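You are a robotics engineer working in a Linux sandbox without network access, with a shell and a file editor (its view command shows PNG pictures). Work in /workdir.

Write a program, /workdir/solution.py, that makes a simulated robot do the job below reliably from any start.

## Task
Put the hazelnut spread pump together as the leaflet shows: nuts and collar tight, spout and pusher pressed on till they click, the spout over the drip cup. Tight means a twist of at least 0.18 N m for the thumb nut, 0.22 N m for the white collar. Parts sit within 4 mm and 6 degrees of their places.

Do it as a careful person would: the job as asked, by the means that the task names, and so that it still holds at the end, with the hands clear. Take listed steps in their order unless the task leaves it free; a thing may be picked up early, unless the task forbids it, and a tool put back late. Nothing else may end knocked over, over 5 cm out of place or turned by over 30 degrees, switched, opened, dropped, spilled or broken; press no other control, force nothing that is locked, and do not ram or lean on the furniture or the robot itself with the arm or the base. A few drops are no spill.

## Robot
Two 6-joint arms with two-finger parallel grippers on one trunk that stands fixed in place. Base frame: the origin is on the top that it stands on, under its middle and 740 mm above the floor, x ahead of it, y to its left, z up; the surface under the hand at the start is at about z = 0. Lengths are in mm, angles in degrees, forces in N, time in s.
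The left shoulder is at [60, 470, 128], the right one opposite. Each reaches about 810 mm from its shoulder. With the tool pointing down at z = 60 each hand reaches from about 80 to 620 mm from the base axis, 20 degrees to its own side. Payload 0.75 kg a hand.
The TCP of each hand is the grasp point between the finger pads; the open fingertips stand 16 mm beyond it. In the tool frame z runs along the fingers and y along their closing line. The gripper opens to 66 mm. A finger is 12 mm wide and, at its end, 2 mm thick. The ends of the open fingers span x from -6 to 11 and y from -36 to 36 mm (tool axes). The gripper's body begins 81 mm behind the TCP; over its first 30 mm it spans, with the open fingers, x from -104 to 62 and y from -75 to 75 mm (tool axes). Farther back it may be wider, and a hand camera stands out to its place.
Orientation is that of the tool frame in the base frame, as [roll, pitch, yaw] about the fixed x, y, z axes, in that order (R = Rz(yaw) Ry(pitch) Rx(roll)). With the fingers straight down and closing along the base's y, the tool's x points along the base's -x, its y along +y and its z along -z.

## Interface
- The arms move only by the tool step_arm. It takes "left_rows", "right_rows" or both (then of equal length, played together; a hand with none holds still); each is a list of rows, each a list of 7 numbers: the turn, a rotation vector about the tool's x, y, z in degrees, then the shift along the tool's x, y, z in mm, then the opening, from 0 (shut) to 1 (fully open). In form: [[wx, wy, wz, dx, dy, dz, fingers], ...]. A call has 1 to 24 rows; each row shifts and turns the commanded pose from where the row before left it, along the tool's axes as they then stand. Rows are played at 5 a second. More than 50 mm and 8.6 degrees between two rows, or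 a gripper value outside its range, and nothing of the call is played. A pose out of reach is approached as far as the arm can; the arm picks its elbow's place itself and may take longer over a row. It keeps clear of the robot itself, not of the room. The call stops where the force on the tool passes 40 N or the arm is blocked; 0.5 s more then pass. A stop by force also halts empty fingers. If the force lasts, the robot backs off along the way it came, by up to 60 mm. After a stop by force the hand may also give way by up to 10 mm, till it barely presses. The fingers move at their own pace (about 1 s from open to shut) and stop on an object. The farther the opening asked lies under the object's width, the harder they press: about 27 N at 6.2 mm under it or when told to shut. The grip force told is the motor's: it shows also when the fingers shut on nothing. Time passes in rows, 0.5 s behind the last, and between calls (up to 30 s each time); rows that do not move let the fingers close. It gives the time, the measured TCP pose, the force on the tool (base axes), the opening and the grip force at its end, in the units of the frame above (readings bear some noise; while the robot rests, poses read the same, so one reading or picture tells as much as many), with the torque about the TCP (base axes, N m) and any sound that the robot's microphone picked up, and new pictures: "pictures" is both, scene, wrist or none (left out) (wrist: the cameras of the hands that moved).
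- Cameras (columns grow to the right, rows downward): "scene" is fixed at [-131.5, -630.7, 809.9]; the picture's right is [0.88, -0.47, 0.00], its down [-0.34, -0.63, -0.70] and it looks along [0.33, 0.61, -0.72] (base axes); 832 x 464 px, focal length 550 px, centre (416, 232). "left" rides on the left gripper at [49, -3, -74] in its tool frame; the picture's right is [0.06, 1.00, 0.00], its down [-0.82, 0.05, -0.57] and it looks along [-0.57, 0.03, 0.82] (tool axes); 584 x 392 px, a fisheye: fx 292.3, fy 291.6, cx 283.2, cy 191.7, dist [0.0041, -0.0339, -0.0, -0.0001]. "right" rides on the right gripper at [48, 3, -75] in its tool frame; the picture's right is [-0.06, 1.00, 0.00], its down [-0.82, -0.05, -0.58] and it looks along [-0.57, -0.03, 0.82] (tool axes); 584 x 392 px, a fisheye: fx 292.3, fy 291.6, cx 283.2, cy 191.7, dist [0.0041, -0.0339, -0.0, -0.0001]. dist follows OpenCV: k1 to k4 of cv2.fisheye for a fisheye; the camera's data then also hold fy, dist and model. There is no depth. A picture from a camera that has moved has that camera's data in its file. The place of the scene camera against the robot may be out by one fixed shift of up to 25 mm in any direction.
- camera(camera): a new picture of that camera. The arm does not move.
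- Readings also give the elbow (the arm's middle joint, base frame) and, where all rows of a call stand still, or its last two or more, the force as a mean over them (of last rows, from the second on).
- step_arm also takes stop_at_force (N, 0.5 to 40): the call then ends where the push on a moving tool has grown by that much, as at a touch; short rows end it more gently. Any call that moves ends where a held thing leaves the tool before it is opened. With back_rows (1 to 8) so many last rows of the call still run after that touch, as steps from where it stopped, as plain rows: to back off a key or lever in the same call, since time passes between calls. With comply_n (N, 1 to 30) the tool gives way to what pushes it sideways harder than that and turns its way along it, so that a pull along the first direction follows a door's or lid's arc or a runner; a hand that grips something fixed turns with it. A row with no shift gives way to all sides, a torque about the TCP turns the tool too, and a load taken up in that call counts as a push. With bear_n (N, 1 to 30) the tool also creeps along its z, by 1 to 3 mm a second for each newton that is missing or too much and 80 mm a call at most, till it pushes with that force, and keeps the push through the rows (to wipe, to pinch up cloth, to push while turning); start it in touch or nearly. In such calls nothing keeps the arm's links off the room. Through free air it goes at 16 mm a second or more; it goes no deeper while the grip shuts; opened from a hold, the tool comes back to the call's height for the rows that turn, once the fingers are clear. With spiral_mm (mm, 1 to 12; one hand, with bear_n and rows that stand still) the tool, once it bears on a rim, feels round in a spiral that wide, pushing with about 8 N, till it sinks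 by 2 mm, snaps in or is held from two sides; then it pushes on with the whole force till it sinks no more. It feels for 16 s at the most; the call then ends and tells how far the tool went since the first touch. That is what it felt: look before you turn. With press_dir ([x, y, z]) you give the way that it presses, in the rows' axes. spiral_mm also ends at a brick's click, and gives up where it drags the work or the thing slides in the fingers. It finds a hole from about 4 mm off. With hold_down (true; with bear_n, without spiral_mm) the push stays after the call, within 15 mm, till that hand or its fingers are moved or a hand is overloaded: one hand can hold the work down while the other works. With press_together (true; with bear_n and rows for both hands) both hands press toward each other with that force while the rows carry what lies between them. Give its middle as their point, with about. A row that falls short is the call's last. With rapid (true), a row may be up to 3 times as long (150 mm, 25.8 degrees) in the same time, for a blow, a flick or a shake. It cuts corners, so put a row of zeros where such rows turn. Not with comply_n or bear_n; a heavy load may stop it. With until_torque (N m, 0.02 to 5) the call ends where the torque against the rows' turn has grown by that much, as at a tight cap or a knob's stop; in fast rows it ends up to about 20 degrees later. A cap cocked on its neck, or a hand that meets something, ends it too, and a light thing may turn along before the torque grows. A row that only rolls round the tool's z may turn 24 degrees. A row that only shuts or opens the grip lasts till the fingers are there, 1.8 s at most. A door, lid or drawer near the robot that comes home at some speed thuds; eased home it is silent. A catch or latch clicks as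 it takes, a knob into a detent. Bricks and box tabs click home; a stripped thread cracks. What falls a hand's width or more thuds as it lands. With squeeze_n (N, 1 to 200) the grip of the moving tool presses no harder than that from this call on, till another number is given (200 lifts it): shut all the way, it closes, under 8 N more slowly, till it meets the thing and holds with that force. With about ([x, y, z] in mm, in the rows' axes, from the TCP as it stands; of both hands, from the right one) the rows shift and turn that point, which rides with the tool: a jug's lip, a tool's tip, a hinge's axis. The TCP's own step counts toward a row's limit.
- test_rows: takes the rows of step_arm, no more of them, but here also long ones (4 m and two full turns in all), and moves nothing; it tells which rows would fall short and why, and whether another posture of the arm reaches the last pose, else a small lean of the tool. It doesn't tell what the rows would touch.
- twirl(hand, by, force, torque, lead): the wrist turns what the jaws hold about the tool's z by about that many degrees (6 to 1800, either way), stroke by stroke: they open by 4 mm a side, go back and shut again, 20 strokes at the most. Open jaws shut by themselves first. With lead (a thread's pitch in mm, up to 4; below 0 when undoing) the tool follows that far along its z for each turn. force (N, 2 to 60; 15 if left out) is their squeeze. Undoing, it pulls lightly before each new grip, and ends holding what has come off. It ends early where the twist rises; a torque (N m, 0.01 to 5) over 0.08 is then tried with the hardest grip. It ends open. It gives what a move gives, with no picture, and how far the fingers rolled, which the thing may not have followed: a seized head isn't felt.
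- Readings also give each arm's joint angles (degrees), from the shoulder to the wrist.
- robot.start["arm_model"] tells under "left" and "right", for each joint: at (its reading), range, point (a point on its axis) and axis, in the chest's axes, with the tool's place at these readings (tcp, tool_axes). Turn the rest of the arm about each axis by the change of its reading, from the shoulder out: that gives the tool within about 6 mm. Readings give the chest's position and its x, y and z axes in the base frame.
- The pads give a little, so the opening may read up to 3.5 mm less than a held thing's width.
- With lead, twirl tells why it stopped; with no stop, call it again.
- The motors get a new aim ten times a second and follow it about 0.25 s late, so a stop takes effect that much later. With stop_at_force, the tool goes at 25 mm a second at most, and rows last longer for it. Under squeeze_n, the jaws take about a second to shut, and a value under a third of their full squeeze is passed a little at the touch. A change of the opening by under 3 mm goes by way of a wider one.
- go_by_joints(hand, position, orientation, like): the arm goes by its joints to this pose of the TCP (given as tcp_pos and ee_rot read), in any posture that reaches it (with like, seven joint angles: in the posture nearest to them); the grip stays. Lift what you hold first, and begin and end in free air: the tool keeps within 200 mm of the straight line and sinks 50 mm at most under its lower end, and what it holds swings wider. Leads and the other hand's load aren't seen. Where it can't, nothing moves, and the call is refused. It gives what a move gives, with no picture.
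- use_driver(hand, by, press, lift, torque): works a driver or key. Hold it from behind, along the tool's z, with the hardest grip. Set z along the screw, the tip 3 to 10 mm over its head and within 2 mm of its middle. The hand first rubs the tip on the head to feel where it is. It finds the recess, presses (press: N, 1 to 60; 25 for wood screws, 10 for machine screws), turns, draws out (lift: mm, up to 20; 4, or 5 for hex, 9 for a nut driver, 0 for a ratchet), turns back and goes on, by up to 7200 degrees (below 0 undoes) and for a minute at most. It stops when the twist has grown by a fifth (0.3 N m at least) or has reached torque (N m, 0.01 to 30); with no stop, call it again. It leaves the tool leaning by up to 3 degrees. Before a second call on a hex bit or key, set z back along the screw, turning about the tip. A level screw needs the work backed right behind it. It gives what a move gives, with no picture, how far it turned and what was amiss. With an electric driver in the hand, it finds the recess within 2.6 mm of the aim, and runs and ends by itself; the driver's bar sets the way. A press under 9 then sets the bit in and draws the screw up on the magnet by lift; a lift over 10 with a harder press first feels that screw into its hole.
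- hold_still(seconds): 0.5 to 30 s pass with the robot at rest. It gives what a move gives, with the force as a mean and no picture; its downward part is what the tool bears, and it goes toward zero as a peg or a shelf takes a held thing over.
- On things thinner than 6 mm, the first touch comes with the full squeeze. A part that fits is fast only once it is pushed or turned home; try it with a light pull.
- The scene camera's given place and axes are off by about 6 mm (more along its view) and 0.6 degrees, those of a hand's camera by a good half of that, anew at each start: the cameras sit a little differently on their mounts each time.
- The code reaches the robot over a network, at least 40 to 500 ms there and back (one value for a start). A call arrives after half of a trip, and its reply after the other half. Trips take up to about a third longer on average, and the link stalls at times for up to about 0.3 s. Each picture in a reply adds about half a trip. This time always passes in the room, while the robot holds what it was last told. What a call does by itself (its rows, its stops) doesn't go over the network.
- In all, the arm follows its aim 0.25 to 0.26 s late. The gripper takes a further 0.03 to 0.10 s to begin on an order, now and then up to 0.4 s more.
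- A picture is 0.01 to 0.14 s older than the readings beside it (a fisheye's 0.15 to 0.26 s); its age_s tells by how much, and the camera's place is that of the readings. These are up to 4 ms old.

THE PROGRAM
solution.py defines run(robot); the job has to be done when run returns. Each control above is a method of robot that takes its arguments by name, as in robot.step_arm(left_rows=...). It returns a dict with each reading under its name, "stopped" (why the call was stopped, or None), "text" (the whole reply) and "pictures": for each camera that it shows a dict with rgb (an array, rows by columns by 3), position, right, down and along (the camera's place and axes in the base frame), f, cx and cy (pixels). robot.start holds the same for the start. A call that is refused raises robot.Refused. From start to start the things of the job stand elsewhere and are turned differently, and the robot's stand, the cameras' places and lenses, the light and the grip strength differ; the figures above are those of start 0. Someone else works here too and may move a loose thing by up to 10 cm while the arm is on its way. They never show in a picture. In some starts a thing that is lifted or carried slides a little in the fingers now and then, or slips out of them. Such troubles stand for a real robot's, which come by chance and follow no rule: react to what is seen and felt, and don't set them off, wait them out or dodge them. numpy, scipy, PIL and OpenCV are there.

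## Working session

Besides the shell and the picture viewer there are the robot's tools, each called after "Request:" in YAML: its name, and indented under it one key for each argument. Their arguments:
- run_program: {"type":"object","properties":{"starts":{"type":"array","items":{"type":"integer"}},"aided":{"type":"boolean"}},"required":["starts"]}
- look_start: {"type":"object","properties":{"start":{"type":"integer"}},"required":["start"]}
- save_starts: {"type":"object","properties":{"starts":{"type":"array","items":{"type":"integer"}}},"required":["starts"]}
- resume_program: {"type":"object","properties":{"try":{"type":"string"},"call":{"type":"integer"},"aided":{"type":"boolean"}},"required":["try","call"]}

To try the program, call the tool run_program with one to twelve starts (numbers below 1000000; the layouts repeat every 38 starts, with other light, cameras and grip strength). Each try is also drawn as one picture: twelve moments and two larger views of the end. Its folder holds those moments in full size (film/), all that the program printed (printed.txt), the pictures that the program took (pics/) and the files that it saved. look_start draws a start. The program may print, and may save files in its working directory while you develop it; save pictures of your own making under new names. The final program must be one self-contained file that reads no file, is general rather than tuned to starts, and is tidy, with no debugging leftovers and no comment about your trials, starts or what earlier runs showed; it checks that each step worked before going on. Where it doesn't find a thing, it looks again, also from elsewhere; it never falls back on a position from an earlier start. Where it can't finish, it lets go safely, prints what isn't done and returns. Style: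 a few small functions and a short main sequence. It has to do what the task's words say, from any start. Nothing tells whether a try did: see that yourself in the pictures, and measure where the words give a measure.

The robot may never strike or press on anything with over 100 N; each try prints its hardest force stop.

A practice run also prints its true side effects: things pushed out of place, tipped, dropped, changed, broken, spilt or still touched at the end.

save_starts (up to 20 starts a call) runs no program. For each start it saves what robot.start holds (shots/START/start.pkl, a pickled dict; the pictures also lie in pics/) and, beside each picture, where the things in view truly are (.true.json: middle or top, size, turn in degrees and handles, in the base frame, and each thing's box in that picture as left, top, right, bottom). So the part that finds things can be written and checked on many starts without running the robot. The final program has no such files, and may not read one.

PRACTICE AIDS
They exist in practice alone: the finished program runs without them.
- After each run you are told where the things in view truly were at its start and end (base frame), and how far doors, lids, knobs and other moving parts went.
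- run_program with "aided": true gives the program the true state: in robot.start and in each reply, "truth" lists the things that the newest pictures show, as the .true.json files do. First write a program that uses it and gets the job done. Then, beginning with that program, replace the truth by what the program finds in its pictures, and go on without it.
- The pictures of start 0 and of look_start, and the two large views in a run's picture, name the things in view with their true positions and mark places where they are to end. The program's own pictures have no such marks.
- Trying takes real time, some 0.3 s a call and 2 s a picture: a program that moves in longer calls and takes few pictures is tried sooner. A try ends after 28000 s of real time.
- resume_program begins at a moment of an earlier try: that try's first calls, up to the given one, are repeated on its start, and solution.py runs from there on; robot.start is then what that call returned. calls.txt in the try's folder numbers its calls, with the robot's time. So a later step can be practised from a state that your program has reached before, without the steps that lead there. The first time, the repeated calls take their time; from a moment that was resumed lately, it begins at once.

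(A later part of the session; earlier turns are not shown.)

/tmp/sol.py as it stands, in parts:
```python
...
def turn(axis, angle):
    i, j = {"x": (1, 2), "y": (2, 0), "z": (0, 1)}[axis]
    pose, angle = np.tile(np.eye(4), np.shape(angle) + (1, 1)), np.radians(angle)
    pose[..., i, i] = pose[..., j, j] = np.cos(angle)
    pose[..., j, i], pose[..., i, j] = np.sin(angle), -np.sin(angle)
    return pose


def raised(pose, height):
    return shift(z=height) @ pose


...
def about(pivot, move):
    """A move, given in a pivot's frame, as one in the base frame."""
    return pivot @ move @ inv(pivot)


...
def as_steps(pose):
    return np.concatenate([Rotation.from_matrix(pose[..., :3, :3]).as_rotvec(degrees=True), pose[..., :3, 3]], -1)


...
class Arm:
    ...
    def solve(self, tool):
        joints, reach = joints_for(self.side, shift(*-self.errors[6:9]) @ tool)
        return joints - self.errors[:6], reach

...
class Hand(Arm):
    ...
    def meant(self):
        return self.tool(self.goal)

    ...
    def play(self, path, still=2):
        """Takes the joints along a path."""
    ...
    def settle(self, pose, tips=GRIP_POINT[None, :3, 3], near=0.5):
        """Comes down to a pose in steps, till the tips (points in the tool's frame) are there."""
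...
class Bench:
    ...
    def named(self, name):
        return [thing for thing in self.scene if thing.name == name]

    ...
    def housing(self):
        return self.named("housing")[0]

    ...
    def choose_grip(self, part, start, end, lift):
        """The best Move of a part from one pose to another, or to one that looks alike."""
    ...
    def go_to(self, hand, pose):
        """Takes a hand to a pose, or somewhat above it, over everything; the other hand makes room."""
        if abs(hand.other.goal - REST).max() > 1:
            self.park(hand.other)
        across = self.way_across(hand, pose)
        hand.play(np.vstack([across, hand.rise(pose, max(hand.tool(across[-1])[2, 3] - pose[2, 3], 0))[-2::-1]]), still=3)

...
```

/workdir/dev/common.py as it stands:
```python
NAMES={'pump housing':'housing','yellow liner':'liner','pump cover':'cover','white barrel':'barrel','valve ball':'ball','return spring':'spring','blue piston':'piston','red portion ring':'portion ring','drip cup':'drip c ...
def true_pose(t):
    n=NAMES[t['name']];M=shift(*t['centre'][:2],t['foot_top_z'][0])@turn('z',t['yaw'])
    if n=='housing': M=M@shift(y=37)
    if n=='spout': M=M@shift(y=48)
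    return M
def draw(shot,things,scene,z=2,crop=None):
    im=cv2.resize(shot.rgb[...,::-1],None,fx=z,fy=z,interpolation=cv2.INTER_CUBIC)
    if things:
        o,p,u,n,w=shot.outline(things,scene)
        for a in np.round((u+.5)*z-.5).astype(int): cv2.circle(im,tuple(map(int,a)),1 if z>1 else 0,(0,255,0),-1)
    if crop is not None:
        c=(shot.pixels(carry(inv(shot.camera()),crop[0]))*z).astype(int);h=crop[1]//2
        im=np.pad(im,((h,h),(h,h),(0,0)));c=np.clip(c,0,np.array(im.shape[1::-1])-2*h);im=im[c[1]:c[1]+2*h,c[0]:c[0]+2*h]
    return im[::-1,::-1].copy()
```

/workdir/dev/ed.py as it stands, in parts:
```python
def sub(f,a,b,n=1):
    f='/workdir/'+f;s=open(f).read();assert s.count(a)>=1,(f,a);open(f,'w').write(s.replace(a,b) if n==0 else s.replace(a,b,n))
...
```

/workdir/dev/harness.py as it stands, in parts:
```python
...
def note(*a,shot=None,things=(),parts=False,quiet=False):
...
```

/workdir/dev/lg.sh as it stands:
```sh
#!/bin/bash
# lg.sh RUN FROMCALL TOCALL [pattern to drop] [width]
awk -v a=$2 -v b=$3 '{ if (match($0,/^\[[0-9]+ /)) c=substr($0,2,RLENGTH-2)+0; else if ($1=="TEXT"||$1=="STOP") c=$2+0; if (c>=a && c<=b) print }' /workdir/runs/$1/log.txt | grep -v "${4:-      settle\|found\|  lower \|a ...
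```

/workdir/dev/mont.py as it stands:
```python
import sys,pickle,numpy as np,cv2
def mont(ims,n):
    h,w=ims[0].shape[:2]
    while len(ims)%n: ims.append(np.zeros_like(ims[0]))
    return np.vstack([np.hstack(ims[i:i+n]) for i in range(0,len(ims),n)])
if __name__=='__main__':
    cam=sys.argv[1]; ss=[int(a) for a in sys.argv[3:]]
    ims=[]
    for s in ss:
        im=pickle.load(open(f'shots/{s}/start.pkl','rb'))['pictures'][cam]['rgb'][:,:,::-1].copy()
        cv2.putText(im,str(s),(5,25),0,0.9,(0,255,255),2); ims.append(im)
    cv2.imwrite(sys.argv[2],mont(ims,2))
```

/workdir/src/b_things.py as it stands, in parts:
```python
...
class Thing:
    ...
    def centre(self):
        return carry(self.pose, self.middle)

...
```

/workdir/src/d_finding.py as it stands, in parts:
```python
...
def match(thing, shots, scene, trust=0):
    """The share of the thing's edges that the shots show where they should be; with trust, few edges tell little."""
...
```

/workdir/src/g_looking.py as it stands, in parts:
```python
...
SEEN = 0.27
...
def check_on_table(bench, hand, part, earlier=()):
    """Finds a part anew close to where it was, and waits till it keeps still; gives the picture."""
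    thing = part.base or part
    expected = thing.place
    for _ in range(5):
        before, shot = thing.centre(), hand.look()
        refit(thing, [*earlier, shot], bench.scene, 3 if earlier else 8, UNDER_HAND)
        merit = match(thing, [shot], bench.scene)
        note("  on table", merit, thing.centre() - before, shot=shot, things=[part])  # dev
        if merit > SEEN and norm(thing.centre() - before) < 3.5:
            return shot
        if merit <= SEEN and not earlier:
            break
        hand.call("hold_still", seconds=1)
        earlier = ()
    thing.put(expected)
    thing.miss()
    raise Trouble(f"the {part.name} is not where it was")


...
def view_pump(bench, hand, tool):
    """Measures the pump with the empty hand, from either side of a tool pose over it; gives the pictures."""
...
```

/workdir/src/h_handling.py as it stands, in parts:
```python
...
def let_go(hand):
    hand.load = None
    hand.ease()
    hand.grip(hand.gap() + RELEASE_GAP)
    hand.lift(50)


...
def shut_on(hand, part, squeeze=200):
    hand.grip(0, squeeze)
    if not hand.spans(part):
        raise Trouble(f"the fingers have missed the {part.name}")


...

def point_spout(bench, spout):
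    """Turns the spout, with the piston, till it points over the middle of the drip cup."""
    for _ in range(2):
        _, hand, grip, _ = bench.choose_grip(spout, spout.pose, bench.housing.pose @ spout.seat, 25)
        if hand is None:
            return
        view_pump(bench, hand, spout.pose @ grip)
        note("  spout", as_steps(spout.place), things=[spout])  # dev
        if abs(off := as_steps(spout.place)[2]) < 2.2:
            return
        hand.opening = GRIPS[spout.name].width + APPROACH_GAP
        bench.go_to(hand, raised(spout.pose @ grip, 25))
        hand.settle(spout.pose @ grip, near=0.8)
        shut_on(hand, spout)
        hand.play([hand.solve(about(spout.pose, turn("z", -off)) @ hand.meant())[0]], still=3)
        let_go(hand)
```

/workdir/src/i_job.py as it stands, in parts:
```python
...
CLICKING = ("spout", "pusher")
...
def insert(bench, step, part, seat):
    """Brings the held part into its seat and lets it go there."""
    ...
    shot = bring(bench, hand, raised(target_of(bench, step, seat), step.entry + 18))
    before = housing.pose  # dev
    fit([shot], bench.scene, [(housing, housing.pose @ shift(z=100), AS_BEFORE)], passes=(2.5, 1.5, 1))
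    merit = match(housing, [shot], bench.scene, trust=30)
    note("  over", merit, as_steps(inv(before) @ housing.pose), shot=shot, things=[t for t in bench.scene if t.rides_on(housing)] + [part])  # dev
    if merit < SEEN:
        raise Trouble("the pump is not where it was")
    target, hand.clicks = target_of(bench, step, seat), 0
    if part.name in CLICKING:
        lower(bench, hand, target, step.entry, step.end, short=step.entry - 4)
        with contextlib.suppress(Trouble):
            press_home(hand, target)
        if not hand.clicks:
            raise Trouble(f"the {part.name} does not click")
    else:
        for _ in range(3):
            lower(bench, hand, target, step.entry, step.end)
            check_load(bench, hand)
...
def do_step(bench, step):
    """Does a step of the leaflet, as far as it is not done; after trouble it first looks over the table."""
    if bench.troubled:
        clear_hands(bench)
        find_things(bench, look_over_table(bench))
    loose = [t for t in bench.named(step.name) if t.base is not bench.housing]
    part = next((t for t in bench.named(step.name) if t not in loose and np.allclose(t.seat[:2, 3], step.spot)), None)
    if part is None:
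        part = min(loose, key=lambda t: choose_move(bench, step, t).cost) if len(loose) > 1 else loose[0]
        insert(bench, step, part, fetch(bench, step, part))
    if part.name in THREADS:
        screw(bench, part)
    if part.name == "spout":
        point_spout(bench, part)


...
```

```bash
cd /workdir/dev && grep -n -E "== spout|== pusher|ferry" ../runs/031_start101/log.txt | cut -c1-60; n=$(grep -E "== spout" ../runs/031_start101/log.txt | sed 's/^\[\([0-9]*\).*/\1/'); ./lg.sh 031_start101 $((n+25)) 2000 "" 200 | grep -v "settled" | tail -52
```

```text
697:[908 1418] == spout 2.63 right (array([ 73.7,   7.5, 121
740:[958 1488] == pusher 3.08 right (array([114.7, -10.6, 15
747:[1030 1590] == pusher 2.14 right (array([ 81. ,  -8.1, 1
[944 1472] press 1.14 push 3.31 [0.5 -0.3] [0.3 -0.7 0.1] [0. 2.5 -0.6 -0.1 0.7 0.1] | mine [0.4 -48.2 196.8] t0.5 true [0.4 -49. 196.] t1 y-2 [177.0, 215.0]
[945 1473] press 1.09 push 4.15 [0.5 -0.2] [0.3 -1. 0.] [0. 2.2 -0.4 -0.1 0.4 0.1] | mine [0.4 -48.2 196.5] t0.8 true [0.4 -49. 196.] t1 y-2 [177.0, 215.0]
[946 1474] press 0.99 push 2.26 [0.5 -0.4] [0.4 -1. 0.] [0.1 1.7 -0.3 -0.2 -0. 0.2] | mine [0.3 -48.5 196.5] t0.9 true [0.4 -49. 196.] t1 y-2 [176.0, 215.0]
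 TEXT 947 step_arm ['heard: snap']
[947 1476] press 0.45 push 5.72 [-0.6 -1.1] [0.4 -0.7 -0.] [0.1 0.6 -0.2 -0.3 -0.1 0.2] | mine [-0.7 -49.1 196.1] t0.6 true [-0.5 -50. 195.] t1 y-2 [176.0, 214.0]
[951 1480] <124> pump 0.63 [-0. -0.1 0.1 0.3 -0.7 0.7] line:0.00 cove:0.73 barr:0.00 coll:0.64 drip:0.00 port:0.43 thum:0.00 thum:0.52 pist:0.00 spou:0.58 | mine [0. -0. 38.] t0.2 true [1.7 1.1 37.] t
[951 1480] view 25 15
[958 1488] <125> pump 0.55 [0.2 0.1 -0.1 -0.9 0.8 -0.1] line:0.10 cove:0.71 barr:0.00 coll:0.51 drip:0.56 port:0.62 thum:0.52 thum:0.44 pist:0.00 spou:0.32 | mine [0. -0. 38.] t0.4 true [1.7 1.1 37.] 
[958 1488] <126> pump 0.55 [0.2 0.1 -0.1 -0.9 0.8 -0.1] line:0.03 cove:0.55 barr:0.00 coll:0.49 drip:0.54 port:0.58 thum:0.61 thum:0.60 pist:0.00 spou:0.45 | mine [0. -0. 38.] t0.4 true [1.7 1.1 37.] 
[958 1488] spout [-0.8 1.2 -1.5 1. -1.8 178.2] | mine [0.2 -48.2 197.4] t1.7 true [-0.5 -51. 195.] t1 y-2 [175.0, 214.0]
saved step11.pkl at call 958
[958 1488] == pusher 3.08 right (([114.7, -10.6, 150.2, -35.6, 46.2, 111.]), 213.3) (([52.2, 26.8, 55.5, -1.4, 75.9, 3.6]), 561.7) lean 24.0
[958 1488] view 25 15
[965 1498] <127> pump 0.58 [-0.1 0. -0.1 0.2 -0.2 -0.2] line:0.06 cove:0.74 barr:0.00 coll:0.53 drip:0.57 port:0.57 thum:0.52 thum:0.48 pist:0.00 spou:0.44 | mine [0. -0. 38.] t0.3 true [1.7 1.1 37.] 
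[965 1498] <128> pump 0.58 [-0.1 0. -0.1 0.2 -0.2 -0.2] line:0.00 cove:0.57 barr:0.00 coll:0.51 drip:0.51 port:0.55 thum:0.59 thum:0.55 pist:0.00 spou:0.50 | mine [0. -0. 38.] t0.3 true [1.7 1.1 37.] 
[969 1507] <129> on table 0.03 [-3.8 8.2 -0.] | mine-true [-56.8 -61.6 -0.5] t0.0/0
[969 1507] TROUBLE the pusher is not where it was
[1030 1590] == pusher 2.14 right (([81. , -8.1, 147.5, -1.8, 18.6, 2.1]), 226.8) (([52.5, 26.5, 55.8, -1.9, 75.9, 4.]), 561.1) lean 24.0
[1030 1590] view 25 15
[1037 1612] <130> pump 0.59 [0.1 0.3 0.2 0.6 0.8 -1.1] line:0.07 cove:0.74 barr:0.00 coll:0.53 drip:0.55 port:0.61 thum:0.53 thum:0.50 pist:0.00 spou:0.47 | mine [0. -0. 38.] t0.3 true [1.7 1.1 37.] t
[1037 1612] <131> pump 0.59 [0.1 0.3 0.2 0.6 0.8 -1.1] line:0.00 cove:0.58 barr:0.00 coll:0.53 drip:0.52 port:0.59 thum:0.59 thum:0.57 pist:0.00 spou:0.51 | mine [0. -0. 38.] t0.3 true [1.7 1.1 37.] t
[1041 1621] <132> on table 0.57 [0.9 1.4 1.4] | mine-true [6.3 2.8 1.] t0.0/0
[1045 1626] <133> on table 0.5 [0.1 -0.4 0.7] | mine-true [6.4 2.3 1.6] t0.0/0
[1048 1630] <134> load [0.59, 0.61, 0.61] 37.9 kept [-0.1 -0.3 0.2 -0.2 0.1 -0.2] | mine-true [6.3 2.7 2.3] t1.4/1
[1052 1637] <135> load [0.6, 0.62, 0.62] 37.9 kept [0. -0.1 -0.1 -0.1 0. -0.] | mine [-5.2 -7.1 268.5] t2.6 true [-6. -8.2 267.] t2 y62 [255.0, 278.0]
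[1052 1637] <136> over 0.6 [0. 0. 0. 0.3 -0.2 0.] | mine [-5.5 -6.9 268.4] t2.6 true [-6. -8.2 267.] t2 y62 [255.0, 278.0]
[1060 1648] feel 0 3 [-0.3 1. -0.]
[1067 1662] <137> load [0.56, 0.62, 0.61] 38.0 kept [-0.1 -0.3 0.2 0.1 0.1 -0.] | mine [-3.3 -5.9 240.8] t1.9 true [-3. -7.1 240.] t3 y62 [228.0, 251.0]
 TEXT 1078 step_arm ['heard: snap']
[1078 1675] press 0.62 push 4.4 [-0. 1.] [-0.1 -0.4 -0.1] [0.1 0.7 0.1 0.2 -0.2 -0.1] | mine [-0. -1.6 214.2] t0.5 true [-0.2 -3. 213.] t1 y62 [202.0, 224.0]
[1082 1679] <138> pump 0.63 [0.1 -0.1 0.4 0. -0.6 0.5] line:0.00 cove:0.70 barr:0.00 coll:0.55 drip:0.00 push:0.61 port:0.37 thum:0.00 thum:0.54 pist:0.00 spou:0.48 | mine [0. -0. 38.] t0.2 true [1.7 
saved step12.pkl at call 1082
```

```bash
cd /workdir/dev && cat t_final.py; cat env.py; cat harness.py; python3 t_final.py 031 2>&1 | tail -14 | cut -c1-260
```

```text
from env import *
for run in sorted(glob.glob(f'/workdir/runs/{sys.argv[1]}*')):
    f=open(run+'/states.pkl','rb');T={};H0=None
    while True:
        try: st=pickle.load(f)
        except EOFError: break
        H=[t for t in st['truth'] if 'housing' in t['name']]
        if not H: continue
        Hp=true_pose(H[0]);H0=Hp if H0 is None else H0
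        for t in st['truth']:
            n=NAMES.get(t['name']);p=carry(inv(Hp),t['centre'])
            if n in SEATS and norm(p[:2])<130 and p[2]<230 and (n!='thumb nut' or p[2]>100): T[n+('+-'[int(p[0]<0)] if n=='thumb nut' else '')]=(p,t['tilt'],(t['yaw']-H[0]['yaw']+90)%180-90)
    nom={'drip cup':(0,-102,16),'liner':(0,0,60),'cover':(0,0,119),'thumb nut+':(72,0,121),'thumb nut-':(-72,0,121),'barrel':(0,0,84),'ball':(0,0,37),'spring':(0,0,64),'piston':(0,0,145),'collar':(0,0,135),'portion ring':(0,0,157),'spout':(0,-48,195),'pusher':(0,0,213)}
    out=[]
    for n,(p,tl,y) in T.items():
        d=p-nom[n]
        if norm(d)>2.4 or tl>2.5 and n!='ball' or n in('drip cup','spout') and abs(y)>1.5: out.append(f"{n} {d.round(1)} t{tl} y{y if n in('drip cup','spout') else 0:.0f}")
    print(run[-2:],'moved',as_steps(inv(H0)@Hp)[2:5].round(0),len(T),' | '.join(out))
import sys,glob,pickle,time,os
sys.path.insert(0,'/workdir/dev')
for f in sorted(glob.glob('/workdir/src/*.py')): exec(compile(open(f).read(),f,'exec'))
from lab import load
from mont import mont
from truth import things as truths
np.set_printoptions(precision=2,suppress=True,linewidth=200)
SURVEYS={s:f'/workdir/runs/014_start{s}' for s in (0,1,6,8,19,27,36)}|{s:f'/workdir/runs/015_start{s}' for s in (2,3,10,29,37)}
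def shots_of(run,arms=None):
    L=load(run);arms=arms or [Arm(h,L[0][2]) for h in SIDES];S=[]
    for n,kw,r in L[1:]:
        for a in arms:
            if 'time' in r: a.reply=r
            if a.name in r.get('pictures',{}): S.append(Shot(a,r['pictures'][a.name]));S[-1].truth=r.get('truth')
    return arms,S
exec(open('/workdir/dev/common.py').read())
def note(*a,**k): pass
LOG=[]
def true_scene(s):
    return [Thing(NAMES[t['name']],true_pose(t)) for t in truths(s) if t['name'] in NAMES and NAMES[t['name']] in SHAPES and t['tilt']<5]
def surveyed(s):
    arms,S=shots_of(SURVEYS[s])
    for a,(e,m) in zip(arms,pickle.load(open(SURVEYS[s]+'/cal.pkl','rb'))): a.errors,a.sighted=e,m
    for x in S: x.mask_fingers()
    for a in arms: a.table_tint=table_tint([x for x in S if x.arm is a])
    return arms,S
_t0=truths
def truths(s):
    if s not in SURVEYS: return _t0(s)
    f=SURVEYS[s]+'/truth.pkl'
    if not os.path.exists(f):
        T={(t['name'],tuple(t['centre'])):t for t in _t0(s)}
        for n,kw,r in load(SURVEYS[s]):
            for t in r.get('truth',[]):
                if not any(k[0]==t['name'] and norm(np.array(k[1])-t['centre'])<5 for k in T): T[(t['name'],tuple(t['centre']))]=t
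        pickle.dump(list(T.values()),open(f,'wb'))
    return pickle.load(open(f,'rb'))
def survey_of(name):
    run='/workdir/runs/'+name.replace('_','_start');f=run+'/svy.pkl'
    if not os.path.exists(f): pickle.dump(load(run)[:75],open(f,'wb'))
    L=pickle.load(open(f,'rb'));arms=[Arm(h,L[0][2]) for h in SIDES];S=[];T={}
    for n,kw,r in L[1:]:
        for a in arms:
            if 'time' in r: a.reply=r
            if a.name in r.get('pictures',{}) and len(S)<26:
                S.append(Shot(a,r['pictures'][a.name]))
                for t in r.get('truth',[]): T[(t['name'],tuple(np.round(np.array(t['centre'])/8)))]=t
    st=pickle.load(open(run+'/survey.pkl','rb'))
    for a,d in zip(arms,st['hands']): a.errors,a.sighted,a.table_tint=d['errors'].copy(),d['sighted'],d['table_tint']
    for x in S: x.mask_fingers()
    return arms,S,[Thing(n,p) for n,b,p,_ in st['scene'] if b is None],Solid('table',st['table'][0],-5000,5000,0,st['table'][1]),list(T.values())
def states(run):
    f=open(run+'/states.pkl','rb')
    while True:
        try: yield pickle.load(f)
        except EOFError: return
"""Runs the src modules with logging (development only)."""
import sys,glob,pickle,time,os,traceback,hashlib,resource
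sys.path.insert(0,'/workdir/dev')
for f in sorted(glob.glob('/workdir/src/*.py')): exec(compile(open(f).read(),f,'exec'))
from lab import Log,load
exec(open('/workdir/dev/common.py').read())
cv2.setNumThreads(1)
np.set_printoptions(precision=1,suppress=True,linewidth=250,legacy='1.25')
LOG=[];DEV=dict(n=0,bench=None,calls=0,truth=[],t=0,cap=1e9,out=None,states=None,fresh=0)
class TimeUp(BaseException): pass
def say(*a):
    if DEV['out'] is None: DEV['out']=open('log.txt','w')
    print(*a,file=DEV['out'],flush=True)
class Rec(Log):
    def __getattr__(s,n):
        g=Log.__getattr__(s,n)
        def f(**kw):
            if DEV['t']>DEV['cap']: raise TimeUp
            try: r=g(**kw)
            except s.Refused as e: say('   REFUSED',n,e);raise
            DEV['calls']+=1;DEV['t']=r.get('time',DEV['t'])
            if r.get('truth'): DEV['truth']=r['truth']
            ex=[l for l in r['text'].split('\n') if l and not l.startswith(('left_','right_','chest','time','truth','stopped','stops so','head pan')) and 'stops so far' not in l and 'allow a turn' not in l]
            if ex and n not in('camera','test_rows') or 'click' in r['text']: say('   TEXT',DEV['calls'],n,ex)
            if r.get('stopped'): say('   STOP',DEV['calls'],r['stopped'][:150])
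            return r
        return f
def state(b):
    idx={id(o):i for i,o in enumerate(b.hands+b.scene)}
    return dict(calls=DEV['calls'],table=b.table and (b.table.size,b.table.place),surveys=b.surveys,
      hands=[{k:(idx.get(id(v)) if k=='load' else (v[0],idx.get(id(v[1]))) if k=='taken_from' else {a:c for a,c in v.items() if a not in('pictures','truth')} if k=='reply' else v) for k,v in h.__dict__.items() if k not in('robot','other')} for h in b.hands],
      scene=[(t.name,idx.get(id(t.base)),t.place,t.seat) for t in b.scene])
def note(*a,shot=None,things=(),parts=False,quiet=False):
    a=[round(float(x),2) if isinstance(x,(float,np.floating)) else x for x in a];b=DEV['bench']
    if shot is not None:
        DEV['n']+=1;a=[f"<{DEV['n']}>"]+a;im=draw(shot,list(things),b.scene);cv2.imwrite(f"n{DEV['n']:03d}.jpg",im,[1,90])
        if DEV['states'] is None: DEV['states']=open('states.pkl','wb')
        pickle.dump(dict(state(b),n=DEV['n'],call=shot.call,hand=shot.arm.name,joints=shot.joints,gap=shot.gap,error=shot.error,truth=DEV['truth'],tag=a[1]),DEV['states']);DEV['states'].flush()
        if parts: a.append(' '.join(f"{t.name[:4]}:{match(t,[shot],b.scene):.2f}" for t in things[1:]))
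    for t in things[-1:]: a.append(true_note(t))
    say(f"[{DEV['calls']} {DEV['t']:.0f}]",*a)
_look=Hand.look
def look(s): x=_look(s);x.call=DEV['calls'];return x
Hand.look=look
def true_note(t):
    T=[x for x in DEV['truth'] if NAMES.get(x['name'])==t.name]
    if not T: return ''
    x=min(T,key=lambda x:norm(x['centre']-t.centre()));H=[h for h in DEV['truth'] if 'housing' in h['name']];B=DEV['bench'].housing
    if H and norm((t.centre()-B.pose[:3,3])[:2])<150 and (t.base is not None):
        Hp=true_pose(H[0]);return f"| mine {carry(inv(B.pose),t.centre())} t{np.degrees(np.arccos(min(1,t.pose[2,2]))):.1f} true {carry(inv(Hp),x['centre'])} t{x['tilt']} y{(x['yaw']-H[0]['yaw']+180)%360-180:.0f} {x['foot_top_z']}"
    return f"| mine-true {t.centre()-x['centre']} t{np.degrees(np.arccos(min(1,t.pose[2,2]))):.1f}/{x['tilt']}"
def save(bench,name): pickle.dump(state(bench),open(name,'wb'));say('saved',name,'at call',DEV['calls'])
def revive(st,robot=None):
    b=Bench.__new__(Bench);b.robot=robot;b.hands=[Hand.__new__(Hand) for _ in SIDES];b.scene=[Thing(n,p) for n,_,p,_ in st['scene']];O=b.hands+b.scene;b.surveys=st['surveys'];b.troubled=False
    for t,(_,i,_,seat) in zip(b.scene,st['scene']): t.base=None if i is None else O[i];t.seat=seat
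    for h,d in zip(b.hands,st['hands']):
        h.allowed={};h.__dict__.update(d);h.robot=robot;h.load=None if d['load'] is None else O[d['load']]
        if 'taken_from' in d: h.taken_from=(d['taken_from'][0],None if d['taken_from'][1] is None else O[d['taken_from'][1]])
    b.hands[0].other,b.hands[1].other=b.hands[::-1]
    b.table=Solid('table',st['table'][0],-5000,5000,0,st['table'][1]);DEV['bench']=b;DEV['calls']=st['calls'];return b
def restore(robot,name): return revive(pickle.load(open(name,'rb')),robot)
def trial(robot,steps,cap,skippable=(),bench=None):
    robot=Rec(robot);DEV['cap']=cap;out=[];t0=time.time()
    if bench: b=restore(robot,bench)
    else: DEV['bench']=b=Bench(robot)
    try:
        if not bench:
            assert persist(survey,b);save(b,'survey.pkl')
        for i in steps:
            t=DEV['t'];ok=persist(do_step,b,STEPS[i]);out.append(f"{STEPS[i].name[:4]}{'' if ok else ' FAIL'} {DEV['t']-t:.0f}");save(b,f'step{i}.pkl')
            if not ok:
                persist(clear_hands,b)
                if i not in skippable: break
        persist(clear_hands,b)
    except TimeUp: out.append('TIME UP')
    except Exception: say(traceback.format_exc());out.append('CRASH '+traceback.format_exc()[-300:])
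    print(' | '.join(out),f"| sim {DEV['t']:.0f} real {time.time()-t0:.0f} cpu {time.process_time():.0f} rss {resource.getrusage(0).ru_maxrss//1024}")
01 moved [-0. -0. -0.] 13 spout [-3.5 -3.1  0. ] t1 y-5 | pusher [ 0.8 -3.   0. ] t1 y0
03 moved [0. 0. 0.] 13 ball [  0.  -1. 115.] t1 y0
05 moved [-1. -0.  0.] 13 
10 moved [0. 0. 0.] 12 ball [ 1. -3.  0.] t21 y0 | spout [-1. -1.  0.] t0 y-2
12 moved [0. 1. 0.] 13 
77 moved [-0.  1.  0.] 13 
79 moved [0. 0. 0.] 13 
80 moved [0. 0. 0.] 9 ball [  1.   3. 115.] t1 y0
82 moved [-1.  1. -0.] 13 
85 moved [0. 0. 0.] 13 ball [ -2.6  -1.  115. ] t1 y0
86 moved [-2.  1. -2.] 13 spout [ 1.8 -2.  -1. ] t2 y2
95 moved [ 1. -1. -0.] 8 ball [-4.   0.8  0. ] t80 y0 | piston [  4.1   0.6 -55. ] t4 y0
```

```bash
cd /workdir/dev && grep -E "== |strokes|stroke |tighten|TROUBLE|STOP" ../runs/031_start86/log.txt | sed 's/array//g; s/  */ /g; s/\[ /[/g' | sed -n 4,95p | cut -c1-185
```

```text
[190 309] == thumb nut 3.16 left (([17.8, 9.3, 129. , -39.8, 15.9, 58.6]), 315.01280041019436) (([44.9, 38.1, 55.4, 1.9, 56.1, 1. ]), 562.272468044567) lean 32.0
[225 365] strokes left -30 30 27.0 (([45.3, 42.2, 46.3, 0.6, 66.1, 3.4]), 578.4268069547197)
[236 382] stroke 0 25.97 False False 0.05 [0. -1.2 -1.6] 27.7 | mine [71.8 -0.3 126.8] t0.2 true [71.4 0.5 127. ] t0 y-128 [119.0, 135.0]
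[241 388] stroke 1 51.9 False False 0.03 [-1.1 -0.1 -0.3] 27.9 | mine [72. 0. 126.9] t0.2 true [71.4 0.5 127. ] t0 y-164 [119.0, 135.0]
[245 394] stroke 2 51.9 False False 0.09 [-0.5 -0. -1.7] 27.9 | mine [72. 0. 126.8] t0.2 true [71.4 0.5 127. ] t0 y161 [119.0, 135.0]
[249 400] stroke 3 51.9 False False 0.06 [-0.6 0.3 -2.6] 27.7 | mine [72. 0. 126.6] t0.2 true [71.4 0.5 127. ] t0 y125 [119.0, 135.0]
[255 407] stroke 4 51.9 False False 0.02 [-1. 0.2 -1.9] 27.8 | mine [71.6 -0.3 126.1] t0.4 true [71.4 0.5 127. ] t0 y89 [119.0, 135.0]
[260 414] stroke 5 51.83 False False 0.04 [-1. -0.8 -0.7] 27.7 | mine [72. 0. 126.4] t0.2 true [71.4 0.5 126. ] t0 y52 [118.0, 134.0]
[264 420] stroke 6 51.9 False False 0.05 [-1.1 -1.1 -0.7] 27.6 | mine [72. 0. 126.2] t0.2 true [71.4 0.5 126. ] t0 y17 [118.0, 134.0]
[269 426] stroke 7 52.03 False False 0.08 [-1.4 -0.2 -1.4] 27.8 | mine [72. 0. 126.1] t0.2 true [71.4 0.5 126. ] t0 y-19 [118.0, 134.0]
[275 435] stroke 8 51.9 False False 0.08 [-0.4 -1.5 0.3] 27.9 | mine [71.6 -0.5 125.8] t0.5 true [71.4 0.5 126. ] t0 y-55 [118.0, 134.0]
[279 441] stroke 9 51.9 False False 0.07 [-1. -0.5 -0.9] 27.6 | mine [72. 0. 125.8] t0.2 true [71.4 0.5 126. ] t0 y-91 [118.0, 134.0]
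[283 447] stroke 10 51.9 False False 0.03 [-1. -0.9 -0.3] 28.0 | mine [72. 0. 125.6] t0.2 true [71.4 0.5 126. ] t0 y-128 [118.0, 134.0]
[287 453] stroke 11 51.9 False False 0.1 [-1. -2. 1.6] 27.9 | mine [72. 0. 125.5] t0.2 true [71.4 0.5 126. ] t0 y-163 [118.0, 134.0]
[293 460] stroke 12 51.9 False False 0.06 [-0.9 -0.8 -0.6] 27.6 | mine [71.7 -0.4 125.2] t0.5 true [71.4 0.5 126. ] t0 y161 [118.0, 134.0]
[299 468] stroke 13 51.86 False False 0.12 [-0.6 -1.1 -4.5] 27.4 | mine [72. 0. 125.2] t0.2 true [71.4 0.5 126. ] t0 y124 [118.0, 134.0]
[308 479] stroke 14 51.91 False False -0.0 [-1.1 -2.6 1.1] 28.0 | mine [72. 0. 125.1] t0.2 true [71.4 0.5 126. ] t0 y83 [118.0, 134.0]
[314 487] stroke 15 51.86 False False 0.04 [-1.6 -0.3 -0.7] 29.0 | mine [72. 0. 124.9] t0.2 true [71.4 0.5 125. ] t0 y31 [117.0, 133.0]
[321 496] stroke 16 51.91 False False 0.03 [-0.3 0.2 -2.4] 27.8 | mine [71.6 0. 124.9] t0.5 true [71.4 0.5 125. ] t0 y-19 [117.0, 133.0]
[325 502] stroke 17 51.9 False False 0.03 [-0.4 -0.2 -1.2] 27.8 | mine [72. 0. 124.6] t0.2 true [71.4 0.5 125. ] t0 y-56 [117.0, 133.0]
[329 508] stroke 18 51.9 False False 0.03 [-0.1 -0. -1.7] 27.8 | mine [72. 0. 124.5] t0.2 true [71.4 0.5 125. ] t0 y-92 [117.0, 133.0]
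[333 513] stroke 19 51.9 False False 0.02 [-0.2 0.5 -3.4] 27.5 | mine [72. 0. 124.3] t0.2 true [71.4 0.5 125. ] t0 y-129 [117.0, 133.0]
[339 521] stroke 20 51.9 False False 0.07 [-0.3 -0.3 -2.4] 27.7 | mine [71.4 -0. 124.5] t0.4 true [71.4 0.5 125. ] t0 y-164 [117.0, 133.0]
[345 528] stroke 21 51.83 False False 0.16 [0. 0.3 -3.3] 27.6 | mine [72. 0. 124.] t0.2 true [71.4 0.5 125. ] t0 y160 [117.0, 133.0]
[349 534] stroke 22 51.9 False False 0.04 [-0.4 0.4 -2.6] 27.4 | mine [72. 0. 123.9] t0.2 true [71.4 0.5 125. ] t0 y124 [117.0, 133.0]
[353 541] stroke 23 51.9 False False 0.01 [-0.6 0.5 -2. ] 27.8 | mine [72. 0. 123.8] t0.2 true [71.4 0.5 125. ] t0 y88 [117.0, 133.0]
[361 550] stroke 24 51.93 False False 0.09 [-0.4 -0.5 -2. ] 27.8 | mine [72. 0.1 124.3] t0.3 true [71.4 0.5 124. ] t0 y52 [116.0, 132.0]
[368 560] stroke 25 51.86 False False 0.09 [-0.5 0.1 -2.4] 27.6 | mine [72. 0. 123.5] t0.2 true [71.4 0.5 124. ] t0 y16 [116.0, 132.0]
[374 568] stroke 26 51.93 False False 0.08 [-0.5 -0.4 -1.3] 27.8 | mine [72. 0. 123.3] t0.2 true [71.4 0.5 124. ] t0 y-19 [116.0, 132.0]
[378 573] stroke 27 51.9 False False 0.07 [-0.7 -0.5 -1.1] 27.8 | mine [72. 0. 123.2] t0.2 true [71.4 0.5 124. ] t0 y-55 [116.0, 132.0]
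[384 582] stroke 28 51.9 False False 0.11 [-0.5 -0.1 -1.9] 27.8 | mine [71.7 0.1 123.5] t0.5 true [71.4 0.5 124. ] t0 y-91 [116.0, 132.0]
[390 589] stroke 29 51.88 False False 0.11 [-0.5 0.6 -1. ] 27.6 | mine [72. 0. 122.9] t0.2 true [71.4 0.5 124. ] t0 y-127 [116.0, 132.0]
[397 599] stroke 30 51.9 False False 0.08 [-0.3 0.3 -1.3] 27.7 | mine [72. 0. 122.7] t0.2 true [71.4 0.5 124. ] t0 y-163 [116.0, 132.0]
[401 604] stroke 31 51.9 False False 0.13 [-0.7 0.6 -0.3] 27.8 | mine [72. 0. 122.6] t0.2 true [71.4 0.5 124. ] t0 y162 [116.0, 132.0]
[407 612] stroke 32 51.9 False False 0.07 [-1.1 -0.6 0.2] 27.9 | mine [71.6 -0.1 123.2] t0.5 true [71.4 0.5 124. ] t0 y124 [116.0, 132.0]
[411 617] stroke 33 51.9 False False 0.04 [-0.8 0.2 0.7] 27.7 | mine [72. 0. 122.3] t0.2 true [71.4 0.5 124. ] t0 y88 [116.0, 132.0]
[415 623] stroke 34 51.9 False False 0.06 [-0.7 -0.7 1.6] 27.7 | mine [72. 0. 122.2] t0.2 true [71.4 0.5 123. ] t0 y53 [115.0, 131.0]
[419 629] stroke 35 51.9 False False 0.07 [-0.9 -0.7 1.6] 27.9 | mine [72. 0. 122.] t0.2 true [71.4 0.5 123. ] t0 y17 [115.0, 131.0]
[425 637] stroke 36 51.9 False False -0.01 [-1. -0.3 -0.6] 27.5 | mine [71.6 -0. 122.7] t0.5 true [71.4 0.5 123. ] t0 y-19 [115.0, 131.0]
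[429 642] stroke 37 51.9 False False 0.07 [-1.1 0. 0.6] 27.9 | mine [72. 0. 121.7] t0.2 true [71.4 0.5 123. ] t0 y-55 [115.0, 131.0]
[433 647] stroke 38 51.9 False False 0.04 [-1.2 -0.8 2.7] 27.6 | mine [72. 0. 121.6] t0.2 true [71.4 0.5 123. ] t0 y-92 [115.0, 131.0]
[437 653] stroke 39 51.9 False False 0.06 [-1. -0.5 0.4] 27.5 | mine [72. 0. 121.4] t0.2 true [71.4 0.5 123. ] t0 y-127 [115.0, 131.0]
[443 662] stroke 40 51.9 False False 0.08 [-1. -1.8 1.4] 27.9 | mine [71.6 -0. 122.2] t0.5 true [71.4 0.5 123. ] t0 y-163 [115.0, 131.0]
[447 669] stroke 41 51.9 False False 0.02 [-1.1 -0.1 1.5] 27.8 | mine [72. 0. 121.2] t0.2 true [71.4 0.5 123. ] t0 y161 [115.0, 131.0]
[451 676] stroke 42 51.9 False True 0.08 [-1.2 -0.6 2.4] 27.9 | mine [72. 0. 121.] t0.2 true [71.4 0.5 123. ] t0 y124 [115.0, 131.0]
[465 691] tighten [0.0, -0.11, -0.12, -0.11, -0.08, -0.07, -0.11, -0.09, -0.1] 26.0 [-2.6, 0.1, -0.6] | mine [72. 0. 121.] t0.2 true [71.4 0.5 123. ] t0 y94 [115.0, 131.0]
 STOP 475 stopped in row 6 (left hand): the torque grew by the amount asked; the commanded pose is now the measured one
[476 705] stroke 44 38.2 True True 0.04 [-2.1 3. -2.7] 26.1 | mine [71.8 0.3 122. ] t0.2 true [71.4 0.5 122. ] t0 y69 [114.0, 130.0]
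[492 725] tighten [0.0, -0.06, -0.01, -0.07, 0.01, -0.07, -0.02, -0.09, -0.03] 26.0 [-13.8, 11.8, 0.1] | mine [72. 0. 121.] t0.1 true [71.4 0.5 122. ] t0 y25 [114.0, 130.0]
[499 734] TROUBLE the hand meets something
[559 816] strokes left -40 40 24.0 (([45.3, 45.3, 41. , 0.6, 71.2, 3.4]), 586.2034231465494)
[578 862] tighten [0.0, 0.0, -0.08, -0.08, 0.01, -0.05, -0.02, -0.02, -0.05] 26.1 [-19.6, 16.6, -14.9] | mine [72.2 0.4 121.8] t0.1 true [71.4 0.5 122. ] t0 y-14 [114.0, 130.0]
[585 874] stroke 1 70.34 False True 0.14 [-0.4 -1.7 -0.2] 28.0 | mine [72. 0. 121.] t0.1 true [71.4 0.5 122. ] t0 y-100 [114.0, 130.0]
[599 889] tighten [0.0, -0.02, -0.07, -0.11, -0.08, -0.08, -0.02, -0.08, -0.06] 27.3 [-13.4, 11.8, 0.1] | mine [72. 0. 121.] t0.1 true [71.4 0.5 122. ] t0 y-141 [114.0, 130.0]
 STOP 606 stopped in row 10 (left hand): the torque grew by the amount asked; the commanded pose is now the measured one
[607 901] stroke 3 62.62 True True -0.1 [-1.2 2.6 -0.1] 27.6 | mine [72. 0. 121.] t0.1 true [71.4 0.5 122. ] t0 y160 [114.0, 130.0]
[630 929] tighten [0.0, -0.05, -0.05, -0.1, 0.01, -0.13, -0.11, -0.0, -0.02] 25.9 [-11.9, 8.3, -1.0] | mine [72. 0.2 121.6] t0.2 true [71.4 0.5 122. ] t0 y131 [114.0, 130.0]
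 STOP 638 stopped in row 9 (left hand): the torque grew by the amount asked; the commanded pose is now the measured one
[639 943] stroke 5 62.0 True True -0.07 [-0.8 2.3 -0.6] 27.6 | mine [72. 0. 121.] t0.2 true [71.4 0.5 122. ] t0 y89 [114.0, 130.0]
[655 963] tighten [0.0, -0.02, -0.04, -0.05, -0.08, -0.08, -0.08, -0.05, -0.08] 26.2 [-14.1, 10.8, -0.3] | mine [72. 0. 121.] t0.2 true [71.4 0.5 121. ] t0 y57 [113.0, 129.0]
[665 978] stroke 7 70.39 False True 0.09 [-0.8 -0.5 0.2] 28.1 | mine [72. 0. 121.] t0.2 true [71.4 0.5 121. ] t0 y-28 [113.0, 129.0]
[680 994] tighten [0.0, -0.05, -0.02, -0.06, -0.08, -0.07, -0.08, -0.07, -0.08] 27.2 [-14.4, 13.6, 1.0] | mine [71.4 -0. 120.9] t0.3 true [71.4 0.5 121. ] t0 y-68 [113.0, 129.0]
 STOP 688 stopped in row 7 (left hand): the torque grew by the amount asked; the commanded pose is now the measured one
[689 1006] stroke 9 43.89 True True -0.08 [-1.1 2. -2.4] 26.5 | mine [72. 0. 121.] t0.2 true [71.4 0.5 121. ] t0 y-110 [113.0, 129.0]
[705 1026] tighten [0.0, 0.13, 0.11, 0.1, 0.01, -0.05, -0.06, 0.05, 0.19] 26.1 [-15.9, 12.6, 0.9] | mine [72. 0. 121.] t0.2 true [71.4 0.5 121. ] t0 y-119 [113.0, 129.0]
[719 1042] tighten [0.0, 0.21, 0.14, 0.12, 0.08, 0.1, 0.16, 0.18, 0.2] 26.5 [-12.3, 9.3, -0.6] | mine [72. 0. 121.] t0.2 true [71.4 0.5 121. ] t0 y-153 [113.0, 129.0]
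[738 1063] tighten [0.0, 0.24, 0.23, 0.11, 0.11, 0.03, -0.02, -0.01, 0.27] 26.2 [-18.9, 15.2, -3.2] | mine [71.5 -0.4 120.7] t0.2 true [71.4 0.5 121. ] t0 y-153 [113.0, 129.0]
[752 1079] tighten [0.0, 0.22, 0.14, 0.08, 0.05, 0.04, -0.08, 0.01, 0.27] 26.0 [-18.5, 14.6, -0.5] | mine [72. 0. 121.] t0.1 true [71.4 0.5 121. ] t0 y-153 [113.0, 129.0]
[753 1080] TROUBLE the thumb nut does not get tight
[813 1166] strokes left -30 30 27.0 (([45.3, 42.3, 47.5, 0.7, 64.8, 3.4]), 576.6441642817966)
[831 1210] tighten [0.0, 0.25, 0.17, 0.1, 0.08, -0.05, -0.13, 0.08, 0.22] 26.2 [-16.9, 15.5, -5.6] | mine [71.8 -0.3 120.8] t0.2 true [71.4 0.5 121. ] t0 y-153 [113.0, 129.0]
[844 1225] tighten [0.0, 0.26, 0.12, 0.14, 0.06, 0.01, -0.13, 0.1, 0.26] 26.3 [-16.7, 15.5, -0.2] | mine [72. 0. 121.] t0.1 true [71.4 0.5 121. ] t0 y-153 [113.0, 129.0]
[858 1241] tighten [0.0, 0.25, 0.2, 0.07, 0.1, -0.02, -0.1, -0.03, 0.12] 26.0 [-18.4, 13.5, -17.0] | mine [72. 0. 121.] t0.1 true [71.7 -0.2 121. ] t0 y-154 [113.0, 129.0]
[872 1257] tighten [0.0, 0.18, 0.16, 0.12, 0.04, 0.02, -0.11, -0.09, 0.19] 26.4 [-16.4, 12.4, -0.5] | mine [72. 0. 121.] t0.1 true [71.7 -0.2 121. ] t0 y-154 [113.0, 129.0]
[889 1276] tighten [0.0, 0.25, 0.15, 0.13, 0.02, -0.05, -0.12, -0.07, 0.23] 25.9 [-18.3, 16.2, -12.5] | mine [71.6 -0.4 120.7] t0.2 true [71.7 -0.2 121. ] t0 y-154 [113.0, 129.0]
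[894 1280] == thumb nut 3.95 left (([22.6, -10.8, 148.4, 7.9, 58.9, 21.8]), 223.34100288754234) (([40.7, 32.9, 60.3, -13.8, 81. , -112.5]), 552.1465633472329) lean -16.0
[936 1344] strokes left -150 150 0.0 (([35.2, 41.2, 44.3, 0.5, 96.1, 3.5]), 581.5060945742334)
[947 1366] stroke 0 149.95 False False 0.01 [-0.3 0.8 -1.2] 26.0 | mine [-72.1 -0.2 127.2] t0.1 true [-72.4 0.3 127. ] t0 y45 [119.0, 135.0]
[953 1379] stroke 1 300.04 False False 0.06 [1.5 0.8 -1.3] 26.0 | mine [-72. -0. 126.6] t0.1 true [-72.4 0.3 126. ] t0 y121 [118.0, 134.0]
[957 1388] stroke 2 300.0 False False 0.0 [0.6 0.8 -3.4] 25.6 | mine [-72. -0. 125.8] t0.1 true [-72.4 0.3 125. ] t0 y-169 [117.0, 133.0]
[963 1400] stroke 3 300.01 False False -0.0 [-0.7 0.8 1.8] 26.5 | mine [-72. -0. 124.9] t0.1 true [-72.4 0.3 124. ] t0 y-104 [116.0, 132.0]
[970 1412] stroke 4 300.0 False False 0.03 [0.1 0.7 -0. ] 27.1 | mine [-72.1 -0.1 124.1] t0.1 true [-72.4 0.3 123. ] t0 y-44 [115.0, 131.0]
[975 1423] stroke 5 299.97 False False -0.04 [0.3 0.8 0.7] 25.7 | mine [-72. -0. 123.2] t0.1 true [-72.4 0.3 123. ] t0 y14 [115.0, 131.0]
[979 1432] stroke 6 300.0 False False 0.03 [0.6 0.8 -0.5] 25.5 | mine [-72. -0. 122.4] t0.1 true [-72.4 0.3 122. ] t0 y84 [114.0, 130.0]
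 STOP 984 stopped in row 7 (left hand): the torque grew by the amount asked; the commanded pose is now the measured one
[985 1447] stroke 7 288.44 True True -0.26 [0.7 0.8 -1.6] 25.9 | mine [-72. -0. 121.6] t0.1 true [-72.4 0.3 121. ] t0 y167 [113.0, 129.0]
[998 1462] tighten [0.0, 0.05, -0.03, 0.22, 0.29, 0.35] 25.7 [-2.0, 0.7, -0.9] | mine [-72.1 -0.1 121.1] t0.1 true [-72.4 0.3 121. ] t0 y161 [113.0, 129.0]
[1008 1473] tighten [0.0, 0.13, 0.05, -0.03, 0.07, 0.38] 25.7 [9.4, -7.4, 0.0] | mine [-72. -0. 121.] t0.1 true [-72.4 0.3 121. ] t0 y161 [113.0, 129.0]
[1012 1477] == barrel 2.63 left (([57.1, 4. , 111.2, 3.1, 34.4, -0.8]), 391.34349304034316) (([41.3, 25.8, 74.6, -1.3, 49.2, 7.2]), 516.9358350868188) lean 32.0
[1061 1543] == ball 7.99 right (([9.9, 40.7, 76.7, 32.8, 95.2, -135.9]), 511.37006940779855) (([52.7, 44.1, 46.3, -2.3, 40. , 1.6]), 578.6942977997147) lean 48.0
[1099 1600] == spring 2.12 left (([58.5, 26.4, 87. , 7.1, 44.6, -11.3]), 479.6286452624617) (([41.1, 30.7, 60.3, -0.5, 66.5, 6.4]), 552.1990449280012) lean 24.0
[1147 1666] == piston 2.11 left (([63.4, 32.2, 75.8, -2.5, 41.6, 9.1]), 513.6337989090694) (([41.1, 24.8, 68.8, -0.9, 56.1, 6.7]), 532.2534490654702) lean 32.0
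```

```bash
cd /workdir/dev && cat ed.py && cat > /tmp/e1.py <<'EOF'
import sys; sys.path.insert(0,'/workdir/dev')
from ed import *
sub('src/g_looking.py','''        merit = match(thing, [shot], bench.scene)
        note("  on table", merit, thing.centre() - before, shot=shot, things=[part])  # dev
        if merit > SEEN and norm(thing.centre() - before) < 3.5:
            return shot
        if merit <= SEEN and not earlier:
            break
''','''        seen = match(thing, [shot], bench.scene) > (0.6 * SEEN if earlier else SEEN)
        note("  on table", match(thing, [shot], bench.scene), thing.centre() - before, shot=shot, things=[part])  # dev
        if seen and norm(thing.centre() - before) < 4:
            return shot
        if not seen and not earlier:
            break
''')
s=open('/workdir/src/h_handling.py').read()
i=s.index('def point_spout')
s=s[:i]+'''def point_spout(bench, top):
    """Turns the pump's top part, and the spout with it, till the spout points over the middle of the drip cup."""
    spout, = bench.named("spout")
    for _ in range(2):
        _, hand, grip, _ = bench.choose_grip(top, top.pose, bench.housing.pose @ top.seat, 25)
        if hand is None:
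            return
        view_pump(bench, hand, top.pose @ grip)
        note("  spout", as_steps(spout.place), things=[spout])  # dev
        if abs(off := as_steps(spout.place)[2]) < 2.2:
            return
        hand.opening = GRIPS[top.name].width + APPROACH_GAP
        bench.go_to(hand, raised(top.pose @ grip, 25))
        hand.settle(top.pose @ grip, near=0.8)
        shut_on(hand, top)
        hand.play([hand.solve(about(top.pose, turn("z", -off)) @ hand.meant())[0]], still=3)
        let_go(hand)


'''
open('/workdir/src/h_handling.py','w').write(s)
sub('src/i_job.py','''    if part.name == "spout":
        point_spout''','''    if part.name in CLICKING:
        point_spout''')
EOF
cd /workdir && python3 /tmp/e1.py && cd dev && cat t_survey.py && cat t_smoke.py
```

```text
def sub(f,a,b,n=1):
    f='/workdir/'+f;s=open(f).read();assert s.count(a)>=1,(f,a);open(f,'w').write(s.replace(a,b) if n==0 else s.replace(a,b,n))
def between(f,a,b,new):
    f='/workdir/'+f;s=open(f).read();i=s.index(a);j=s.index(b,i) if b else len(s);open(f,'w').write(s[:i]+new+s[j:])
from env import *
import env
from t_bundle import score
class Replay:
    class Refused(Exception): pass
    def __init__(s,run):
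        f=run+'/svy.pkl'
        if not os.path.exists(f): pickle.dump(load(run)[:75],open(f,'wb'))
        s.L=pickle.load(open(f,'rb'));s.start=s.L[0][2];s.k=0;s.last=s.start;s.T={}
    def __getattr__(s,n):
        def f(**kw):
            if n!='camera':
                while s.k+1<len(s.L) and s.L[s.k+1][0]!='camera': s.k+=1;s.last=s.L[s.k][2]
                return s.last
            s.k+=1;assert s.L[s.k][0]=='camera';r=s.L[s.k][2]
            for t in r.get('truth',[]): s.T[(t['name'],tuple(np.round(np.array(t['centre'])/8)))]=t
            return r
        return f
Hand.play=lambda self,path,still=2: still==3 and self.call('step_arm')
Hand.fix_aim=lambda self: None
M={}
def nt(*a,**k):
    if a[0]=='found': M[id(k['things'][0])]=a[2]
env.note=nt
pre=sys.argv[1]
for s in sys.argv[2:]:
    R=Replay(f'/workdir/runs/{pre}_start{s}');b=Bench(R);t0=time.process_time();survey(b);out=[]
    for t in b.scene[1:]:
        T=[x for x in R.T.values() if NAMES.get(x['name'])==t.name]
        if not T: out.append(t.name[:4]+' ?');continue
        x=min(T,key=lambda x:norm(x['centre']-t.centre()));d=t.centre()-x['centre']
        if t.name!='housing' and t.name!='leaflet' and (norm(d[:2])>6 or M.get(id(t),1)<.3 or (t.pose[2,2]<.5)!=(x['tilt']>45)): out.append(f"{t.name[:4]} m{M.get(id(t),1):.2f} {d.round(0)} t{x['tilt']:.0f}/{np.degrees(np.arccos(t.pose[2,2])):.0f}")
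    print(s,f'{time.process_time()-t0:.0f}s',score(s,b.hands) if pre=='028' else '',' | '.join(out),flush=True)
import os;os.makedirs('/tmp/smoke',exist_ok=True);os.chdir('/tmp/smoke')
exec(open('/workdir/dev/harness.py').read())
DEV['out']=sys.stdout
run='/workdir/runs/'+sys.argv[1];L=load(run);f=open(run+'/states.pkl','rb');S=[]
while True:
    try: S.append(pickle.load(f))
    except EOFError: break
Hand.call=lambda *a,**k: None
cnt=collections.Counter()
for st in S:
    tag=st['tag'].strip()
    if tag not in sys.argv[2].split(','): continue
    cnt[tag]+=1
    if cnt[tag]%int(sys.argv[3]): continue
    b=revive(st);DEV['truth']=st['truth'];h=[x for x in b.hands if x.name==st['hand']][0];pic=L[st['call']][2]['pictures'][h.name]
    def look(s): x=Shot(s,pic);x.call=0;return x
    Hand.look=look;t0=time.time()
    try:
        if tag=='load': check_load(b,h)
        elif tag=='pump': measure_pump(b,[h.look()])
        elif tag=='on table':
            p=min([t for t in b.scene if t.name in GRIPS and t.base is not b.housing],key=lambda t:norm(carry(t.pose,(0,0,GRIPS[t.name].height))-h.pose[:3,3]));check_on_table(b,h,p,[check_on_table(b,h,p)])
    except Trouble as e: print('TROUBLE',e)
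```

```bash
cd /workdir/dev && export OMP_NUM_THREADS=1; (timeout 500 python3 t_survey.py 031 95 80 110 > /tmp/o1.txt 2>&1 &) ; timeout 400 python3 t_smoke.py 031_start95 "on table" 1 2>&1 | sed 's/array//g; s/  */ /g' | tail -22 | cut -c1-150; sleep 100; cat /tmp/o1.txt
```

```text
[554 0] <35> on table 0.36 [ 0. -0. 0.] | mine-true [270. 236.9 0.8] t90.0/90
[554 0] <36> on table 0.36 [0.3 1.4 0. ] | mine-true [270.4 238.3 0.8] t90.0/90
[558 0] <37> on table 0.22 [ 8. -1.6 -0. ] | mine-true [280.4 226.6 0.8] t90.0/90
TROUBLE the spring is not where it was
[560 0] <38> on table 0.32 [ 5.9 -4.7 0. ] | mine-true [283.4 231.8 0.8] t90.0/90
[560 0] <39> on table 0.46 [ 0.2 -2. -0. ] | mine-true [283.6 229.9 0.8] t90.0/90
[560 0] <40> on table 0.47 [-0. 2.3 0. ] | mine-true [283.6 232.2 0.8] t90.0/90
[625 0] <41> on table 0.76 [ 1.3 -0.9 -0. ] | mine-true [300.7 211.9 0.8] t90.0/90
[625 0] <42> on table 0.77 [-0.6 0.3 0. ] | mine-true [300.1 212.1 0.8] t90.0/90
[627 0] <43> on table 0.76 [-1.6 0.2 -0. ] | mine-true [302.3 211.3 0.8] t90.0/90
[627 0] <44> on table 0.76 [-3.9 1.4 -0.1] | mine-true [298.4 212.7 0.7] t90.0/90
[627 0] <45> on table 0.72 [-1.2 0.4 0. ] | mine-true [297.2 213.1 0.8] t90.0/90
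[629 0] <46> on table 0.77 [-1.9 0.3 0. ] | mine-true [304.3 210.4 0.8] t90.0/90
[629 0] <47> on table 0.78 [ 1.2 -0.4 -0. ] | mine-true [305.5 210. 0.8] t90.0/90
[635 0] <48> on table 0.06 [-11.3 -9.3 -0. ] | mine-true [295. 200.6 0.8] t90.0/90
TROUBLE the spring is not where it was
[637 0] <49> on table 0.07 [-5. -3.6 -0.2] | mine-true [291.9 200.3 0.6] t90.0/90
TROUBLE the spring is not where it was
[654 0] <50> on table 0.57 [0. 0. 0.] | mine-true [ 0.6 -0.8 -0.4] t0.0/0
[654 0] <51> on table 0.57 [ 0. 0. -0.1] | mine-true [ 0.7 -0.8 -0.5] t0.0/0
[658 0] <52> on table 0.56 [ 0.1 0.1 -0.1] | mine-true [ 0.9 -0.7 -0.6] t0.0/0
[658 0] <53> on table 0.56 [ 0.1 0. -0.1] | mine-true [ 1. -0.6 -0.7] t0.0/0
95 89s  spri m0.22 [0. 4. 1.] t90/90
```

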